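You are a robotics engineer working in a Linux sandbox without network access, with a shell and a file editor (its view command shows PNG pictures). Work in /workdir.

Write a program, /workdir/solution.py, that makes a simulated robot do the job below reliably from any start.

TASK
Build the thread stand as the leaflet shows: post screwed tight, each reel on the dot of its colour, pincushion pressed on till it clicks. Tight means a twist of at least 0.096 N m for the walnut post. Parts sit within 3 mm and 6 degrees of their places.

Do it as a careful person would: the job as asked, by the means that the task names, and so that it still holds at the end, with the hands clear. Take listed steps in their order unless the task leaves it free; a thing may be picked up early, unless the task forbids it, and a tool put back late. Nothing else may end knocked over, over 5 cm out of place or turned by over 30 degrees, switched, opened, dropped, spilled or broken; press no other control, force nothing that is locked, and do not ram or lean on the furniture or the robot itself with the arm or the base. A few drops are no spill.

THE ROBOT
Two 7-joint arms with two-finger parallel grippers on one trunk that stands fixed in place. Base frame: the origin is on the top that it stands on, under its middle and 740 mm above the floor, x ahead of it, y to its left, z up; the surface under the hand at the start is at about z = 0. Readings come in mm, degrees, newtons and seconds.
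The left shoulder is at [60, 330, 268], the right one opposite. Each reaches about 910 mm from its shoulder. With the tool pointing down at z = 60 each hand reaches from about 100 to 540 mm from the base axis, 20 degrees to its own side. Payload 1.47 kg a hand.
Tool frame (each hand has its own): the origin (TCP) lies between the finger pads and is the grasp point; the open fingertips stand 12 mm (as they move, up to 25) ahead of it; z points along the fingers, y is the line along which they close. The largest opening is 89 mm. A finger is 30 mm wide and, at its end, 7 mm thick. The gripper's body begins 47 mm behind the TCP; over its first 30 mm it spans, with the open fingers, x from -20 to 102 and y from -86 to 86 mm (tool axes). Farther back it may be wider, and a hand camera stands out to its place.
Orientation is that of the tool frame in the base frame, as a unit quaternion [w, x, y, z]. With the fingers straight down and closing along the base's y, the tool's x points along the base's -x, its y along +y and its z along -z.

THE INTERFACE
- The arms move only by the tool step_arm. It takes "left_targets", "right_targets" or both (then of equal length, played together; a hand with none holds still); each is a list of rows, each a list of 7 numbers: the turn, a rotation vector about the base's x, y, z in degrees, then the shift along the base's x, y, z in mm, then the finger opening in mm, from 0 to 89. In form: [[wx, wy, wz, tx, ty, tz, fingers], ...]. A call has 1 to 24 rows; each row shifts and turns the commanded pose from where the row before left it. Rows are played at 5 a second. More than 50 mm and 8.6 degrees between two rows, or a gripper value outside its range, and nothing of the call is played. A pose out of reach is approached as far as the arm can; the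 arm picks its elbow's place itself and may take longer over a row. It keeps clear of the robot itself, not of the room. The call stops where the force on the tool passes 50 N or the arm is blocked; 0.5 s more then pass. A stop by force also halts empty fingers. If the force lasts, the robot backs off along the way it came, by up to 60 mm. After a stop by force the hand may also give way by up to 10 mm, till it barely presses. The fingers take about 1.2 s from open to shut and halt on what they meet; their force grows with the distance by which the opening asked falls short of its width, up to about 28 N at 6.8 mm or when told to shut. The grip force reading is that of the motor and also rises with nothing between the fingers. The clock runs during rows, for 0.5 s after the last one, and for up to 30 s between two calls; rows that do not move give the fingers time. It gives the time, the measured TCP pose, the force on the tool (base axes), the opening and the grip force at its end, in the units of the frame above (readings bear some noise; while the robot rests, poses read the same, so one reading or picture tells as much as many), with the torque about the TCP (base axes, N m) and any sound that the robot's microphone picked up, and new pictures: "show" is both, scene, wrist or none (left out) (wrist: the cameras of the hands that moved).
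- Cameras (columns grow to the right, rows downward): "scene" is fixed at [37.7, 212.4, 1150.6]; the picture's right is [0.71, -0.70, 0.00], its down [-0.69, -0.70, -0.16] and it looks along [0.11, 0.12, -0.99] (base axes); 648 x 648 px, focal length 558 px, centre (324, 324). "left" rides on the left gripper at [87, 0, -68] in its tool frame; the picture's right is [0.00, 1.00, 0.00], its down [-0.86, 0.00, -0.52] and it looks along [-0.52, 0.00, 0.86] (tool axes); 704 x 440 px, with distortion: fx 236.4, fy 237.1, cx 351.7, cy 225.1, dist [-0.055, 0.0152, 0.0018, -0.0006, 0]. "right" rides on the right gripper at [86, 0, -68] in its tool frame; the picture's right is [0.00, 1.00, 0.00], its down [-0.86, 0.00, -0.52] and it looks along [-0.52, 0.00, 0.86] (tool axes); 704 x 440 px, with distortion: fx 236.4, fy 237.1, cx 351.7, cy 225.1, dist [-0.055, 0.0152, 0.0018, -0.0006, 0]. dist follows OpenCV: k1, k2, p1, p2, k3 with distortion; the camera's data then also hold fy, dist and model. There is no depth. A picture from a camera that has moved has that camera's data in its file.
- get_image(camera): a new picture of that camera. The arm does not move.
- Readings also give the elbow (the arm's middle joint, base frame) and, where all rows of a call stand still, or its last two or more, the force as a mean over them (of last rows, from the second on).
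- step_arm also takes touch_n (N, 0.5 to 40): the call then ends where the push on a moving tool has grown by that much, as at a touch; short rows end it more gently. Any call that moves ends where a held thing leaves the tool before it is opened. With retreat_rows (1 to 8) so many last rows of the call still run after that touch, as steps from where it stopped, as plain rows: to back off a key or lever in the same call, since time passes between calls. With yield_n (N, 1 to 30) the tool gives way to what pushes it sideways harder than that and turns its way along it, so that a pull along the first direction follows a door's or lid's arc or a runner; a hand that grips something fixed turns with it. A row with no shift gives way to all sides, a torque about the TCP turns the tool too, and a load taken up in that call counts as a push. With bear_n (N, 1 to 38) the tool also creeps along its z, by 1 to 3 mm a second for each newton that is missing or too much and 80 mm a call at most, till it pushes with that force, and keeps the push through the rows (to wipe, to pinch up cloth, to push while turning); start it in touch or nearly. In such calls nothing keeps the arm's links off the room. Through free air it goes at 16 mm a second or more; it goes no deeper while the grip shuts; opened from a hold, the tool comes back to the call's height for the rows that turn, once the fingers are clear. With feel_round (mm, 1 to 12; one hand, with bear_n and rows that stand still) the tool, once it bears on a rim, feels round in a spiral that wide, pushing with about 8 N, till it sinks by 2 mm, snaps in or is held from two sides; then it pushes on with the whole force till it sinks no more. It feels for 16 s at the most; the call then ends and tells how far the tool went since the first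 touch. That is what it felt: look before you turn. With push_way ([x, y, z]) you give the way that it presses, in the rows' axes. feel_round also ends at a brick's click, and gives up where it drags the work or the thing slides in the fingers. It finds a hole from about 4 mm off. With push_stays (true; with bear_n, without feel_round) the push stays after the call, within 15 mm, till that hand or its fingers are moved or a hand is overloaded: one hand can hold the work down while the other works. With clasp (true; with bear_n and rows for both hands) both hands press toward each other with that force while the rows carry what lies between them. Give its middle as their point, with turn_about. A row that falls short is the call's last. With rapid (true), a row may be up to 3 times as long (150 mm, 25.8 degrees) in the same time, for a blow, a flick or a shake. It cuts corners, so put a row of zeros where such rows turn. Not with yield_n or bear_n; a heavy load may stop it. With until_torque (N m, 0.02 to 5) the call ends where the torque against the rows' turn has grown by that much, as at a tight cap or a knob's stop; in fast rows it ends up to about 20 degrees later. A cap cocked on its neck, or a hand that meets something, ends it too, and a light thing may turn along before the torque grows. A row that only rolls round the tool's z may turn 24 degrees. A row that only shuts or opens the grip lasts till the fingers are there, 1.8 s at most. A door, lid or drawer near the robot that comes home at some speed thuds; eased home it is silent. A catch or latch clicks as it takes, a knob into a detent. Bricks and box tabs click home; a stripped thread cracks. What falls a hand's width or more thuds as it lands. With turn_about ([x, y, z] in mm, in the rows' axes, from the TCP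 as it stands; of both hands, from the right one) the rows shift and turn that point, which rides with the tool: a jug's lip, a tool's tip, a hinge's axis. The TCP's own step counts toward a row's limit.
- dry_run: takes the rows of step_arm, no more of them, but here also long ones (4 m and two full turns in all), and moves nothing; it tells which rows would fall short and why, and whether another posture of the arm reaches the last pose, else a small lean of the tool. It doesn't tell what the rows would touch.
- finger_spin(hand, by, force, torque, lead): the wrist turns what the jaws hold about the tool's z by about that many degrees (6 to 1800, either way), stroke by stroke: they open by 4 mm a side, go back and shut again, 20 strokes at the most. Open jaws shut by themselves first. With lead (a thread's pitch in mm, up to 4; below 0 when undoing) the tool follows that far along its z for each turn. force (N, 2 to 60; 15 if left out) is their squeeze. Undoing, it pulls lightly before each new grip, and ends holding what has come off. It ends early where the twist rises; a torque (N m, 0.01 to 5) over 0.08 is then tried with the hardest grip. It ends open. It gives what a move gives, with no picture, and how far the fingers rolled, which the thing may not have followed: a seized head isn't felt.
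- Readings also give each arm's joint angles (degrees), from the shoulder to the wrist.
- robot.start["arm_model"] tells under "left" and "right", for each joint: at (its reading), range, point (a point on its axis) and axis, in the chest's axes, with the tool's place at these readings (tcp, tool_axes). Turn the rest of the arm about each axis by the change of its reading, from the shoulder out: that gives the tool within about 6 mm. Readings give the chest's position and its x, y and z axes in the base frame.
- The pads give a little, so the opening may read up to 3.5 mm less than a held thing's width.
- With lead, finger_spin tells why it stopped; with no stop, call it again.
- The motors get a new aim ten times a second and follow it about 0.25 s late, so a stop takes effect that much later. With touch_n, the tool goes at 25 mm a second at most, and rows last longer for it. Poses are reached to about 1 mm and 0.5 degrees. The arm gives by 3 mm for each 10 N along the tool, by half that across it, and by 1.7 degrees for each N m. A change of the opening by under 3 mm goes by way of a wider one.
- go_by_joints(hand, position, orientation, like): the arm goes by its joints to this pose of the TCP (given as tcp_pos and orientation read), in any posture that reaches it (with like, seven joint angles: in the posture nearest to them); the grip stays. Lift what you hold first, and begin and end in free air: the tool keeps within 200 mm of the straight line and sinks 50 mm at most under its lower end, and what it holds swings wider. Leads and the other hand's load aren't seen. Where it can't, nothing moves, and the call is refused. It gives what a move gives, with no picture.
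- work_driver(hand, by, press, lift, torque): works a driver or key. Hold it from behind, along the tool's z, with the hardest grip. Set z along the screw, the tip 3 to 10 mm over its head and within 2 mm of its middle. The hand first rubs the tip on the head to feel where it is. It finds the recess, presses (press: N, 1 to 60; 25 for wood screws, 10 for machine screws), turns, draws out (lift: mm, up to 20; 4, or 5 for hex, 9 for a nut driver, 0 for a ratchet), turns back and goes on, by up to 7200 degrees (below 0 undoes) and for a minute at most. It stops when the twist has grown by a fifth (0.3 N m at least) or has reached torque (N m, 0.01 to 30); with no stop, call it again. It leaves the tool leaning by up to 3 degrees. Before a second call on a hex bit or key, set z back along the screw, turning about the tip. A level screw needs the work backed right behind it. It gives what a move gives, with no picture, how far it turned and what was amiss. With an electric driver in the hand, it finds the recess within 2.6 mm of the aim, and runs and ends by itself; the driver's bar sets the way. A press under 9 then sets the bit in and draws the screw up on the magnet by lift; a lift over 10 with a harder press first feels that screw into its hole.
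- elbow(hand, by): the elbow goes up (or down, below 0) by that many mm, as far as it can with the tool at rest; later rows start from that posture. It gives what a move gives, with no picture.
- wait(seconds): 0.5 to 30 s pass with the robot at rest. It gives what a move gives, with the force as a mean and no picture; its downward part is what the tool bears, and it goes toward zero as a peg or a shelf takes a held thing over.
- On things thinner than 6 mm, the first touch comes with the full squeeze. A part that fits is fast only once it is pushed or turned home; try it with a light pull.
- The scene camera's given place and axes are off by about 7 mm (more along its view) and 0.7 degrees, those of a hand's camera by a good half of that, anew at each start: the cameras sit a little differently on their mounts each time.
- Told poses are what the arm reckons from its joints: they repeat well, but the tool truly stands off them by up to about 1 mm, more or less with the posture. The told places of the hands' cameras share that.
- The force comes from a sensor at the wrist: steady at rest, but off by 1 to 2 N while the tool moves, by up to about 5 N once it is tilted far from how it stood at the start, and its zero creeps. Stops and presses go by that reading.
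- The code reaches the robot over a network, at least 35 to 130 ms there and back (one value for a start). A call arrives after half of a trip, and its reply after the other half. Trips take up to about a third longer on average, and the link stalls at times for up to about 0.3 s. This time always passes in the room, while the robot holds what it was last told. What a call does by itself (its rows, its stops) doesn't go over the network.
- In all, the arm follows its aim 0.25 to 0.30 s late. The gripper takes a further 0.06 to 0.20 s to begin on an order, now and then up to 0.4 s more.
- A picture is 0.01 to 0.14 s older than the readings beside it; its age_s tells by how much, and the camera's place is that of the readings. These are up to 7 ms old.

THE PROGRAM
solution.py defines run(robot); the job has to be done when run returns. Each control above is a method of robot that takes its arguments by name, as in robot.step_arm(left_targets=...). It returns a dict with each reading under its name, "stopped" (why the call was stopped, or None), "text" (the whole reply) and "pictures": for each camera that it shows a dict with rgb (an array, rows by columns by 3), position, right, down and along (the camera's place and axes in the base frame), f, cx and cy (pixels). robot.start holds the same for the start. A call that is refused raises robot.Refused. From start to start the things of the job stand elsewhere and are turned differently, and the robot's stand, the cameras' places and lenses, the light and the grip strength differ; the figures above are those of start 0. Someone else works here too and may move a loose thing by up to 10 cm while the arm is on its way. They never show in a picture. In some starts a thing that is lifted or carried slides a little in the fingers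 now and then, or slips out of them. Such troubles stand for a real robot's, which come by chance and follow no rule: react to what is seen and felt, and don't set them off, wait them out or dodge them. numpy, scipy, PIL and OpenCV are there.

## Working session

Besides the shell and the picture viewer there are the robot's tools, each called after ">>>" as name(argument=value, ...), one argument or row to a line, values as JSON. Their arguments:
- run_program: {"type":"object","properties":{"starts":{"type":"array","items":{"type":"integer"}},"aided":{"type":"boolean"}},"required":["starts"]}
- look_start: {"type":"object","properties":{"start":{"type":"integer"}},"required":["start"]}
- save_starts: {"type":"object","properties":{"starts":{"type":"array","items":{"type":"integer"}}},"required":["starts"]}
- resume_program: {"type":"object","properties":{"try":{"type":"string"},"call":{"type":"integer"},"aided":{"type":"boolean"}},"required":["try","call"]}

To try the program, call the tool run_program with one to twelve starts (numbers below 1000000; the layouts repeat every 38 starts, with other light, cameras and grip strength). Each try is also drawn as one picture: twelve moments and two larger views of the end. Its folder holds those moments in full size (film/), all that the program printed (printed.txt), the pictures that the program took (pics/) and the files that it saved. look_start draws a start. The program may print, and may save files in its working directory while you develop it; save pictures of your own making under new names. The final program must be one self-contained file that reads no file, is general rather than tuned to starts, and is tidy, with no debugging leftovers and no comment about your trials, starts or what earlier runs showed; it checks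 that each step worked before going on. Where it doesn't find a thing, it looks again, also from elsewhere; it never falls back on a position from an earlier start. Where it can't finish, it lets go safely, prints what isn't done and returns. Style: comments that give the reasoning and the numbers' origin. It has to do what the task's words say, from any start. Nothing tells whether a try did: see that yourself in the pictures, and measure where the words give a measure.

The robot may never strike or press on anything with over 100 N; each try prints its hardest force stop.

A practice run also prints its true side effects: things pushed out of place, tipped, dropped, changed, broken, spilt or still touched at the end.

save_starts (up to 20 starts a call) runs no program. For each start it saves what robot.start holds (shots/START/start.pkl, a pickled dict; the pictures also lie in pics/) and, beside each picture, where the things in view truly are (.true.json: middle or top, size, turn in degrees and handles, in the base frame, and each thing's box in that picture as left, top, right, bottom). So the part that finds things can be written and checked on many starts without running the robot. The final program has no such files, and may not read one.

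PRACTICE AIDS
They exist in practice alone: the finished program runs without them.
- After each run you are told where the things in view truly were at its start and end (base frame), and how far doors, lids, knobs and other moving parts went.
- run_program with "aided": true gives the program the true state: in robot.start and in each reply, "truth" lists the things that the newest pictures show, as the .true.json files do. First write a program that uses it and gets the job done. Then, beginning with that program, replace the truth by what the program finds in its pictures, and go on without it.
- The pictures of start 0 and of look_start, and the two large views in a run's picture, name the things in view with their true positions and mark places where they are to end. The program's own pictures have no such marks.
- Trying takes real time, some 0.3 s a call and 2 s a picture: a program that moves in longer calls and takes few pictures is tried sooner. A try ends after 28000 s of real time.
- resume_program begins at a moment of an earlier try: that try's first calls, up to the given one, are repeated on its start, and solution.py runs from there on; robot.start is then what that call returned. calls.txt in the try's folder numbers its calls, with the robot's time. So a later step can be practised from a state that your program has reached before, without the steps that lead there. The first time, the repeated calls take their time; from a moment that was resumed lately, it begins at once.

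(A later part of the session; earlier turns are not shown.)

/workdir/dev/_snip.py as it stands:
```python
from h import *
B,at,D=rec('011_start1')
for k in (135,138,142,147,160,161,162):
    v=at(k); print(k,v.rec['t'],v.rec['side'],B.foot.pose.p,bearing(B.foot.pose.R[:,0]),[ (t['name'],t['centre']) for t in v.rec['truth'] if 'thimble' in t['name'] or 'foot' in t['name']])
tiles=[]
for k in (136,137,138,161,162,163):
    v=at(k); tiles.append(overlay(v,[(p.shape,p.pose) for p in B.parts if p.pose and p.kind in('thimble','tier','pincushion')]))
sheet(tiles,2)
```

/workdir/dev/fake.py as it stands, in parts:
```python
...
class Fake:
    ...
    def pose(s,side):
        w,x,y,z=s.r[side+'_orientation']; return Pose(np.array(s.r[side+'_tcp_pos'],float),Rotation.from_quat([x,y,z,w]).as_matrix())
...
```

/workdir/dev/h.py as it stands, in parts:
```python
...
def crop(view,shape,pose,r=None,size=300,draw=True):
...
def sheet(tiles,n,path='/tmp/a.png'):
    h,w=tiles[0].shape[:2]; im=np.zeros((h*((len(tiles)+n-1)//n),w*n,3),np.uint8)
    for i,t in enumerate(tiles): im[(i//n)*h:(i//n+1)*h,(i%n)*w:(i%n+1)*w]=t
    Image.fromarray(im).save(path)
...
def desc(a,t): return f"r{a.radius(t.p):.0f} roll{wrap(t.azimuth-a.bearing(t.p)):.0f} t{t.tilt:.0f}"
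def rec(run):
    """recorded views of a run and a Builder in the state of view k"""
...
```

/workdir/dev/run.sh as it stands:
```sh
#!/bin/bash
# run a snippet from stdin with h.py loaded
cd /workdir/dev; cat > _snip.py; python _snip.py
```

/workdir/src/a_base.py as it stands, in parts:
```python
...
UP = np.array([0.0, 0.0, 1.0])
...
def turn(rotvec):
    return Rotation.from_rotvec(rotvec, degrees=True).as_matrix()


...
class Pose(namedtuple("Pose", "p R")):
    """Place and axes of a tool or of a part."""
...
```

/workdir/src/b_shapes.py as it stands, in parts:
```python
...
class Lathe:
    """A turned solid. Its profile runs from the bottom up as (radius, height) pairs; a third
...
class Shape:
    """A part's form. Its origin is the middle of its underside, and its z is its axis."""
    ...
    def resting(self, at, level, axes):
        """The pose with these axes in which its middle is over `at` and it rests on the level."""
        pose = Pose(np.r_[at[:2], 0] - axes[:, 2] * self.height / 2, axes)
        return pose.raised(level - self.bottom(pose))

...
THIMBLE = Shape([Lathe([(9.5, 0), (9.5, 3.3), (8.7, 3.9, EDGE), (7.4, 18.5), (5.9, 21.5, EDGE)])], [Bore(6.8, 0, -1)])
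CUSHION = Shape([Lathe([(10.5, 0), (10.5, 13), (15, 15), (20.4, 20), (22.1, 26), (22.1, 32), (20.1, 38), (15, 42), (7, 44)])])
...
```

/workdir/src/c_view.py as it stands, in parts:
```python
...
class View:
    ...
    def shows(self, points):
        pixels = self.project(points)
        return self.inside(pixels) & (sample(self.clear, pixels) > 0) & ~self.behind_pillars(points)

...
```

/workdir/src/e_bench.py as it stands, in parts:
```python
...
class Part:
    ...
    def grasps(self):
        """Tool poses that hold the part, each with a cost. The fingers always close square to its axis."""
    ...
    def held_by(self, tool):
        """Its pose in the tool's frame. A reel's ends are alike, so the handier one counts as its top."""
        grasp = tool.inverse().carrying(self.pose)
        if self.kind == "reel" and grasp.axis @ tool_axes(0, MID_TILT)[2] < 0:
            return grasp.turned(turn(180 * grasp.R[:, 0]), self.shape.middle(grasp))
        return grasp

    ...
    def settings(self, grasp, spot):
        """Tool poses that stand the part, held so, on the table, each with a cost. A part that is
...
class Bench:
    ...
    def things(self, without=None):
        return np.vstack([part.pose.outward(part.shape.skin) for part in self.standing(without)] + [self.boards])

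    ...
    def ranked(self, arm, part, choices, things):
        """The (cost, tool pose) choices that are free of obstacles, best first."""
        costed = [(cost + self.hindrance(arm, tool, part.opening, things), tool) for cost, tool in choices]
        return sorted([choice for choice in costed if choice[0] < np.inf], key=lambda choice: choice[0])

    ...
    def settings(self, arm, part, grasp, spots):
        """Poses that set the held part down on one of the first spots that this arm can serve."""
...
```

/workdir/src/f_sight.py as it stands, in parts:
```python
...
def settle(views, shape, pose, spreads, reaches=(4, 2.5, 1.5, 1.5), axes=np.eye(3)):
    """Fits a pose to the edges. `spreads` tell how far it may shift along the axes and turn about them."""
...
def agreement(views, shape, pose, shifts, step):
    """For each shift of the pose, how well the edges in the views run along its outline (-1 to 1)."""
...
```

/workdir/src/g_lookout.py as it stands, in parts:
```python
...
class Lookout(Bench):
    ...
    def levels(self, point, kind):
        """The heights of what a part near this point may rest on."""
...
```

View /tmp/a.png

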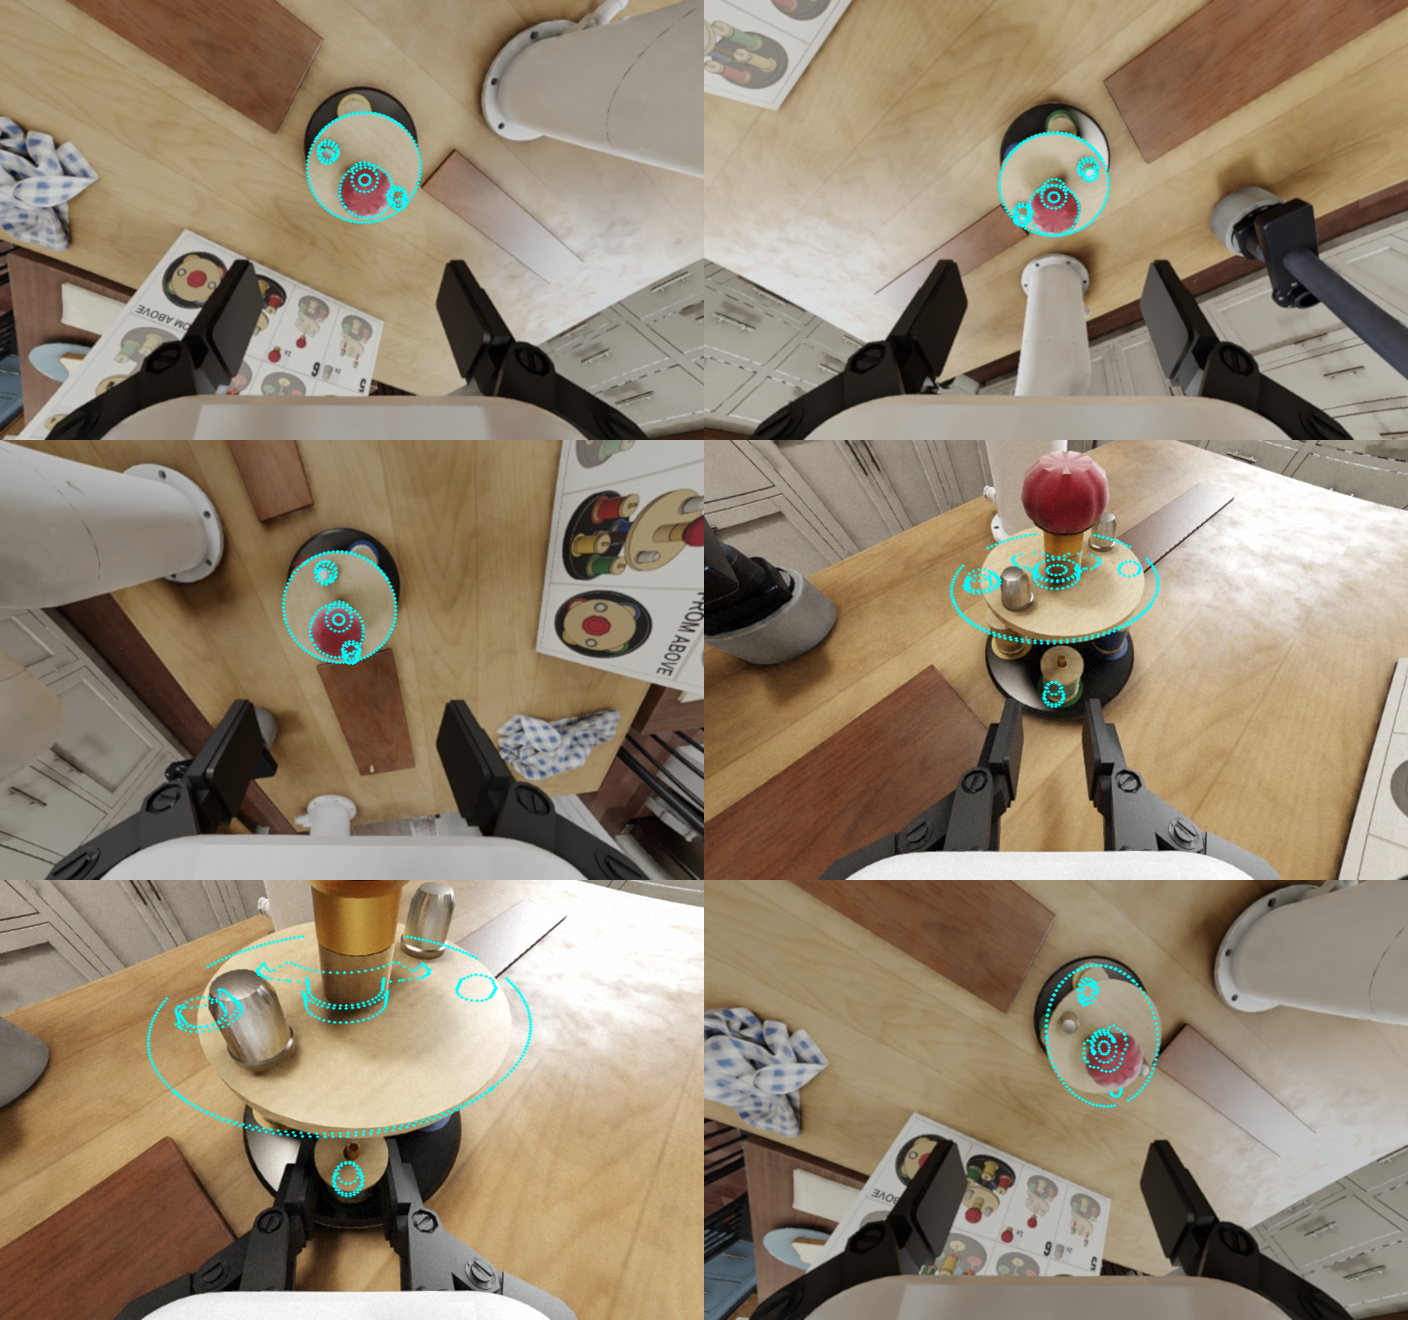

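```bash
cd /workdir/dev; ./run.sh <<'E'
from h import *
B,at,D=rec('011_start35')
v=at(87); print([(t['name'],t['centre'],t.get('size')) for k in range(82,92) for t in at(k).rec['truth'] if 'thimble' in t['name']])
v=at(91); th=[p for p in B.parts if p.kind=='thimble']; print([p.pose and p.pose.p for p in th])
part=th[0]; part.pose=THIMBLE.resting(np.array([218,28,0.]),0,turn([178.5,0,0])); print(part.pose.p,part.lean)
g=list(part.grasps()); print(len(g), sorted({round(t.tilt) for c,t in g}))
print(B.levels(part.middle,'thimble'))
for arm in B.arms:
    r=B.ranked(arm,part,part.grasps(),B.things(part)); print(arm.side,len(r))
    spots=B.spots(part); print(len(spots))
    for c,pick in r[:200:20]:
        grasp=part.held_by(pick); print(round(c,2),desc(arm,pick),len(part.settings(grasp,spots[0])),[ (round(c,1),desc(arm,t)) for c,t in B.settings(arm,part,grasp,spots)[:2]])
tiles=[crop(at(k),THIMBLE,part.pose,r=40) for k in range(82,92)]
sheet(tiles,5)
E
```

```text
[('steel thimble', [217.0, 29.0, 11.0], [19.0, 19.0, 22.0]), ('steel thimble', [66.0, -212.0, 11.0], [19.0, 19.0, 22.0]), ('steel thimble', [217.0, 29.0, 11.0], [19.0, 19.0, 22.0]), ('steel thimble', [66.0, -212.0, 11.0], [19.0, 19.0, 22.0]), ('steel thimble', [217.0, 29.0, 11.0], [19.0, 19.0, 22.0]), ('steel thimble', [66.0, -212.0, 11.0], [19.0, 19.0, 22.0]), ('steel thimble', [217.0, 29.0, 11.0], [19.0, 19.0, 22.0]), ('steel thimble', [66.0, -212.0, 11.0], [19.0, 19.0, 22.0]), ('steel thimble', [217.0, 29.0, 11.0], [19.0, 19.0, 22.0]), ('steel thimble', [66.0, -212.0, 11.0], [19.0, 19.0, 22.0]), ('steel thimble', [217.0, 29.0, 11.0], [19.0, 19.0, 22.0]), ('steel thimble', [66.0, -212.0, 11.0], [19.0, 19.0, 22.0]), ('steel thimble', [217.0, 29.0, 11.0], [19.0, 19.0, 22.0]), ('steel thimble', [66.0, -212.0, 11.0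], [19.0, 19.0, 22.0]), ('steel thimble', [217.0, 29.0, 11.0], [19.0, 19.0, 22.0]), ('steel thimble', [66.0, -212.0, 11.0], [19.0, 19.0, 22.0]), ('steel thimble', [217.0, 29.0, 11.0], [19.0, 19.0, 22.0]), ('steel thimble', [66.0, -212.0, 11.0], [19.0, 19.0, 22.0]), ('steel thimble', [217.0, 29.0, 11.0], [19.0, 19.0, 22.0]), ('steel thimble', [66.0, -212.0, 11.0], [19.0, 19.0, 22.0])]
[None, array([  66.25, -212.89,   -0.74])]
[218.    28.28  21.64] 178.5000000000002
960 [-28, -18, -10, 0, 10, 18, 28, 40, 50, 60]
[0.0]
left 672
20
0.27 r341 roll62 t0 36 []
0.33 r341 roll93 t10 36 []
0.33 r338 roll33 t10 36 []
0.36 r336 roll-13 t18 36 []
0.44 r339 roll-74 t28 18 []
0.57 r341 roll-73 t0 36 []
0.63 r341 roll-88 t10 36 []
0.66 r341 roll94 t28 18 []
0.66 r336 roll2 t18 36 []
0.74 r343 roll-71 t-28 36 []
right 716
20
0.27 r391 roll-66 t0 36 []
0.33 r390 roll-52 t10 36 []
0.33 r392 roll99 t10 36 []
0.36 r387 roll24 t18 36 []
0.44 r386 roll-52 t28 18 []
0.44 r393 roll-80 t-28 36 []
0.57 r391 roll84 t0 36 []
0.63 r394 roll9 t-10 36 []
0.65 r390 roll128 t-10 36 []
0.66 r389 roll70 t18 36 []Traceback (most recent call last):
  File "/workdir/dev/_snip.py", line 13, in <module>
    tiles=[crop(at(k),THIMBLE,part.pose,r=40) for k in range(82,92)]
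           ~~~~^^^^^^^^^^^^^^^^^^^^^^^^^^^^^^
  File "/workdir/dev/h.py", line 15, in crop
    seen=view.camera.inverse().carrying(pose); c=view.pixels(seen.outward([0,0,shape.height/2]))
  File "src", line 92, in carrying
AttributeError: 'NoneType' object has no attribute 'p'
```

View /tmp/a.png

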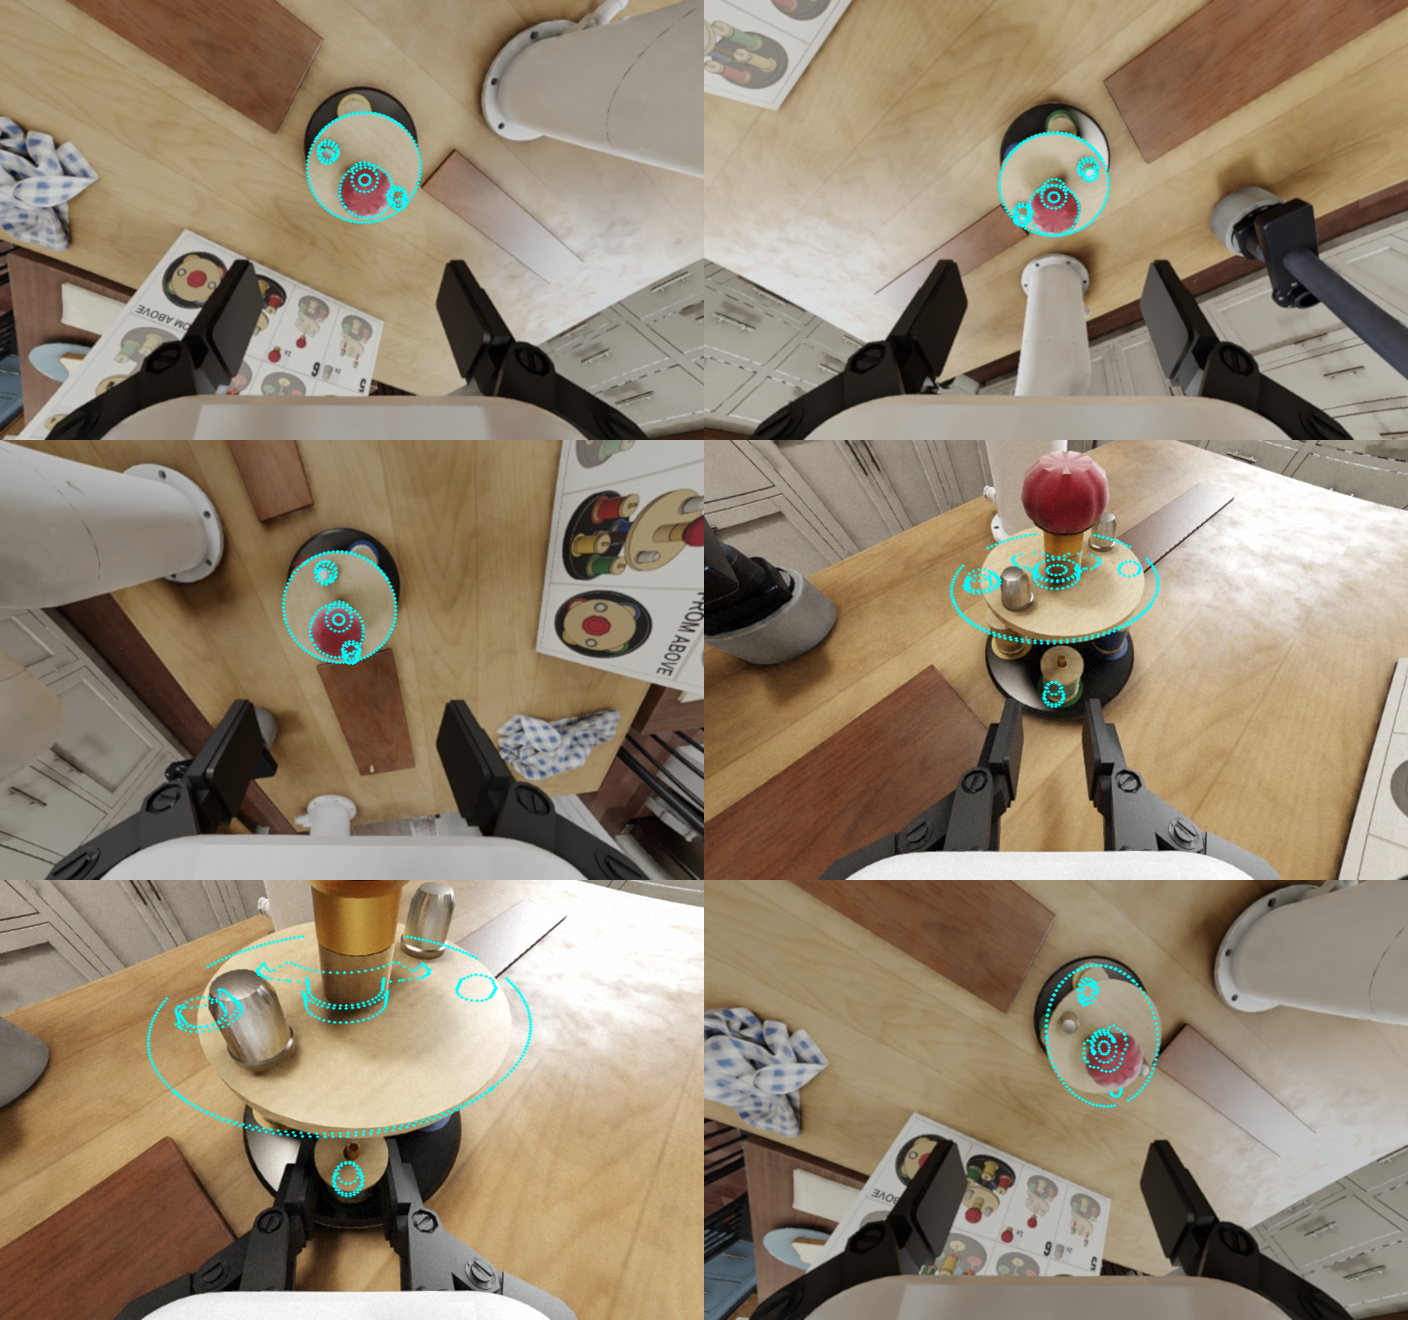

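```bash
cd /workdir/dev; ./run.sh <<'E'
from h import *
B,at,D=rec('011_start1')
tiles=[]
for k in (126,128,129,131,132,133,134,135,161):
    v=at(k); t=[t for t in v.rec['truth'] if t['name']=='pincushion'][0]; c=np.array(t['centre'],float)
    pose=Pose(c-22*UP,np.eye(3)); print(k,c,t['size'],v.tool.p,v.tool.tilt,agreement([v],CUSHION,pose,np.zeros((1,3)),1))
    v.covering=[]
    tiles.append(crop(v,CUSHION,pose,size=400))
sheet(tiles,3)
E
```

```text
126 [ 162. -286.   22.] [46.0, 46.0, 44.0] [ 195.2 -280.8  135.7] -27.81511562192875 [0.6]
128 [ 162. -286.   22.] [46.0, 46.0, 44.0] [ 210.9 -254.1  118.2] 52.654673346044326 [0.81]
129 [ 162. -286.   22.] [46.0, 46.0, 44.0] [ 171.8 -281.3   66.5] 52.517488455794634 [0.69]
131 [  65. -152.   22.] [46.0, 46.0, 44.0] [  70.3 -151.5  141.7] -0.11482104772023606 [0.86]
132 [  65. -152.   22.] [46.0, 46.0, 44.0] [  66.6 -152.1   74.2] -0.11459140623778596 [0.82]
133 [244. 198. 189.] [46.0, 46.0, 44.0] [245.5 198.7 209.6] -0.11470611204379476 [0.67]
134 [247. 200. 165.] [46.0, 46.0, 44.0] [248.3 200.1 186. ] -0.11459140623778596 [0.65]
135 [245. 200. 143.] [46.0, 46.0, 44.0] [255.1 199.7 249.7] -5.387200562822182 [0.79]
161 [245. 200. 143.] [46.0, 46.0, 44.0] [326.2 111.4  97.1] 60.15855887789844 [0.43]
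```

View /tmp/a.png

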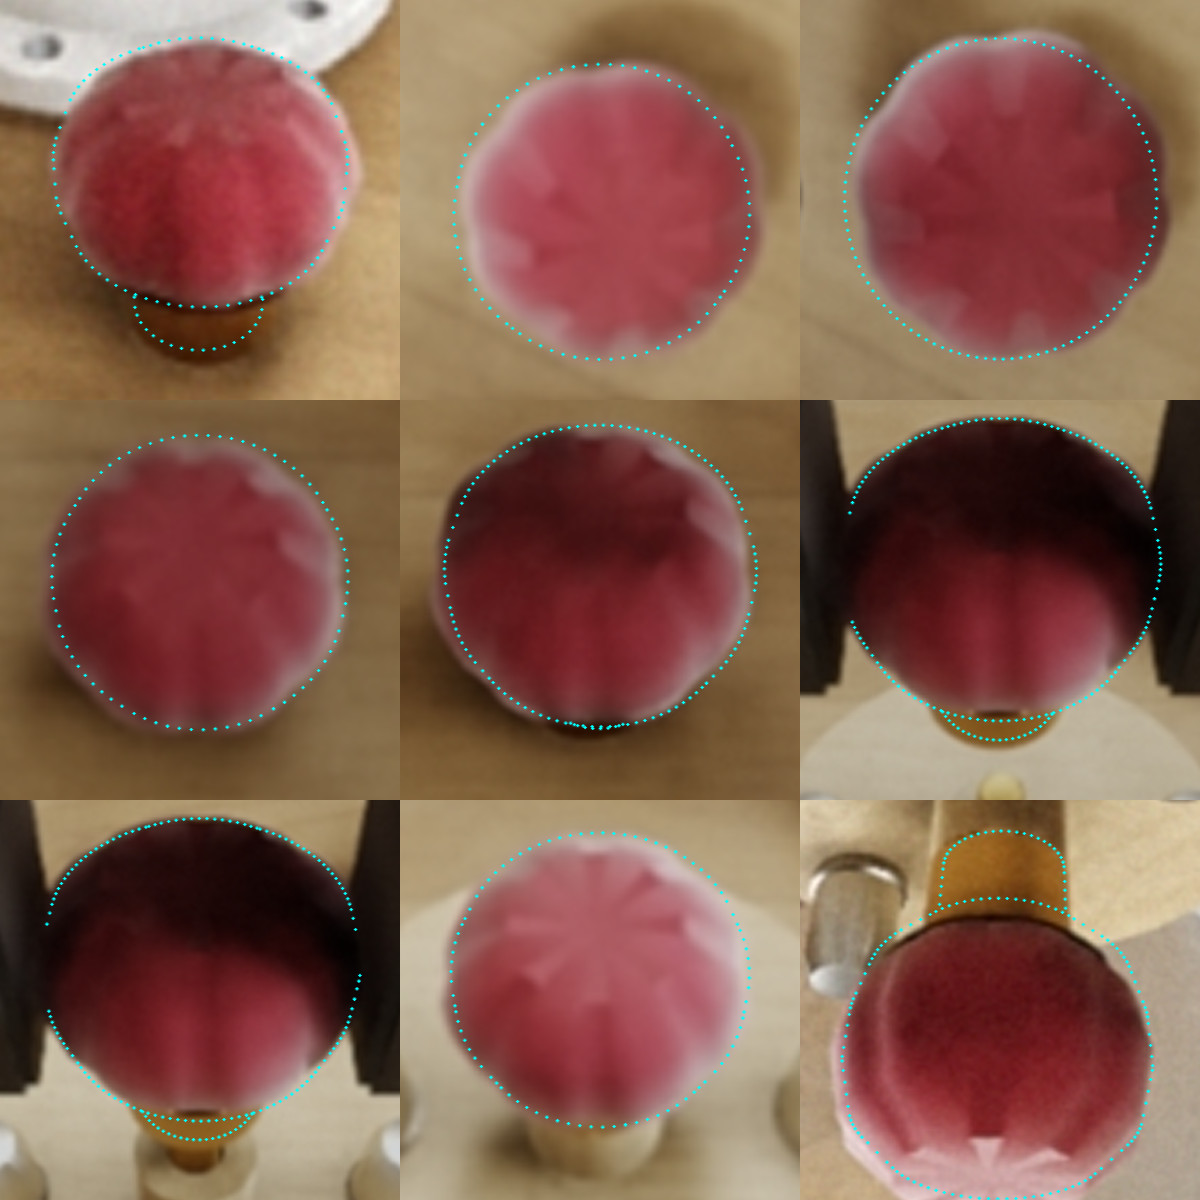

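```bash
cd /workdir/dev; ./run.sh <<'E'
from h import *
from scipy.optimize import minimize
items=[]
for run in ('011_start1','010_start14','010_start16','010_start36'):
    try: B,at,D=rec(run)
    except Exception as e: print(run,e); continue
    for k,r in enumerate(D['views']):
        ts=[t for t in r['truth'] or [] if t['name']=='pincushion']
        if not ts: continue
        c=np.array(ts[0]['centre'],float)
        if np.linalg.norm(r['p']-c)<135 and abs(ts[0]['size'][2]-44)<1.5:
            v=at(k,False); v.covering=[]
            if v.shows(c[None])[0]: items.append((run,k,v,Pose(c-22*UP,np.eye(3))))
print(len(items))
def shape(q):
    return Shape([Lathe([(q[0],0),(q[0],q[1]),(q[2],q[1]+0.1),(q[3],20),(q[4],26),(q[5],32),(q[6],38),(q[7],42),(q[8],44)])])
q=np.array([12,13.5,13.5,20,22.3,22.3,20,15,7.])
poses=[it[3] for it in items]
def refit(q):
    S=shape(q); out=[settle([it[2]],S,it[3],[2,2,0.5,.01,.01,.01]) for it in items]; return [o[0] for o in out],np.mean([o[1] for o in out])
print('old',np.mean([settle([it[2]],CUSHION,it[3],[2,2,0.5,.01,.01,.01])[1] for it in items]))
def score(q):
    S=shape(q); return np.mean([agreement([it[2]],S,p,np.zeros((1,3)),0.3)[0] for it,p in zip(items,poses)])
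for rnd in range(3):
    poses,s=refit(q); print(q,s,score(q))
    for i in range(len(q)):
        q[i]+=max((score(q+d*np.eye(len(q))[i]),d) for d in (-.8,-.4,-.2,0,.2,.4,.8))[1]
poses,s=refit(q); print(q,s,score(q))
for it,p in zip(items,poses): print(it[0],it[1],p.p-it[3].p,end=' ; ')
sheet([crop(it[2],shape(q),p,size=300) for it,p in list(zip(items,poses))[:16]],4)
E
```

```text
74
old 0.677133247256279
[12.  13.5 13.5 20.  22.3 22.3 20.  15.   7. ] 0.6832389992636603 0.764342912654049
[11.8 13.7 13.5 19.8 21.9 22.1 20.  15.8  7.8] 0.6695299498938225 0.7672813925673063
[11.6 13.9 13.5 19.4 21.9 22.1 20.  15.6  8.6] 0.6565848802392548 0.771656102981807
[11.4 14.3 13.5 19.4 21.7 22.1 20.  15.6  9.4] 0.6525179643083263 0.7738126577007275
011_start1 126 [1.53 1.58 0.03] ; 011_start1 127 [1.87 1.28 0.28] ; 011_start1 128 [ 0.98 -0.89  0.12] ; 011_start1 129 [ 1.5  -1.37  0.15] ; 011_start1 130 [ 1.46 -1.15  0.13] ; 011_start1 131 [ 0.73 -0.51  0.09] ; 011_start1 132 [ 0.82 -0.8   0.55] ; 011_start1 133 [ 1.01 -0.28  0.6 ] ; 011_start1 134 [ 0.94 -0.28  0.61] ; 011_start1 135 [ 0.38 -0.76  0.08] ; 011_start1 136 [ 1.33 -0.72  0.17] ; 011_start1 137 [ 0.63 -0.4   0.12] ; 011_start1 138 [ 1.01 -1.01  0.11] ; 011_start1 139 [ 0.83 -1.91  0.08] ; 011_start1 140 [ 0.14 -0.76  0.02] ; 011_start1 141 [ 0.98 -0.99  0.9 ] ; 011_start1 142 [ 0.64 -2.66  0.05] ; 011_start1 143 [1.57 1.35 0.11] ; 011_start1 144 [1.31 0.4  0.04] ; 011_start1 145 [1.38 0.7  0.21] ; 011_start1 146 [1.08 0.58 1.12] ; 011_start1 147 [ 1.82 -0.48  0.01] ; 011_start1 161 [-0.34  0.86  0.19] ; 011_start1 163 [ 0.11 -1.36  0.07] ; 011_start1 177 [ 0.99 -1.71  0.16] ; 011_start1 191 [ 0.97 -2.13  0.06] ; 010_start14 68 [-0.04 -0.37  0.04] ; 010_start14 69 [0.21 0.06 0.73] ; 010_start14 70 [-0.28  0.9   0.67] ;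 010_start14 71 [-0.28  1.04  0.91] ; 010_start14 72 [-1.03  0.58  0.18] ; 010_start16 75 [ 0.85 -0.18  0.08] ; 010_start16 76 [ 1.28 -0.12  0.45] ; 010_start16 77 [ 0.85 -1.09  0.76] ; 010_start16 78 [ 0.78 -0.91  0.38] ; 010_start16 79 [-0.77 -2.17  0.08] ; 010_start36 74 [-0.74 -0.27  0.2 ] ; 010_start36 75 [-0.18 -1.11  0.38] ; 010_start36 76 [-0.22 -0.45  0.38] ; 010_start36 77 [ 1.43 -0.55 -0.03] ; 010_start36 78 [ 1.61 -0.46 -0.12] ; 010_start36 79 [ 0.78 -0.7   0.49] ; 010_start36 80 [ 1.58 -1.21  0.54] ; 010_start36 81 [ 1.02 -1.65 -0.03] ; 010_start36 82 [ 0.7  -1.25  0.02] ; 010_start36 83 [ 0.78 -1.28 -0.16] ; 010_start36 84 [-0.18 -0.33  0.52] ; 010_start36 85 [-0.43 -0.68  0.08] ; 010_start36 86 [ 0.45 -1.33 -0.15] ; 010_start36 87 [ 0.29 -1.07  0.02] ; 010_start36 88 [ 0.14 -1.19 -0.12] ; 010_start36 89 [-0.57  0.09  0.55] ; 010_start36 90 [-0.25 -0.99  0.28] ; 010_start36 91 [ 1.14 -0.56 -0.1 ] ; 010_start36 92 [ 0.99 -0.36  0.04] ; 010_start36 93 [ 1.09 -0.37 -0.2 ] ; 010_start36 94 [ 0.26 -0.65  0.42] ; 010_start36 95 [ 0.28 -0.29  0.18] ; 010_start36 96 [ 0.44 -0.43 -0.07] ; 010_start36 97 [ 0.07 -0.52  0.03] ; 010_start36 98 [ 0.3  -0.39 -0.12] ; 010_start36 99 [ 0.19 -0.34  0.48] ; 010_start36 100 [ 0.07 -0.55 -0.01] ; 010_start36 101 [ 0.53 -0.4  -0.06] ; 010_start36 102 [ 0.42 -0.35  0.01] ; 010_start36 103 [ 0.55 -0.66 -0.19] ; 010_start36 104 [-0.25 -0.1   0.57] ; 010_start36 105 [ 1.87 -0.72  0.8 ] ; 010_start36 106 [ 0.69 -0.38 -0.19] ; 010_start36 107 [ 0.7  -0.51 -0.01] ; 010_start36 108 [ 0.75 -0.42 -0.17] ; 010_start36 109 [ 0.02 -0.75  0.64] ; 010_start36 110 [ 0.08 -0.81  0.07] ; 010_start36 111 [ 0.31 -1.5  -0.14] ; 
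```

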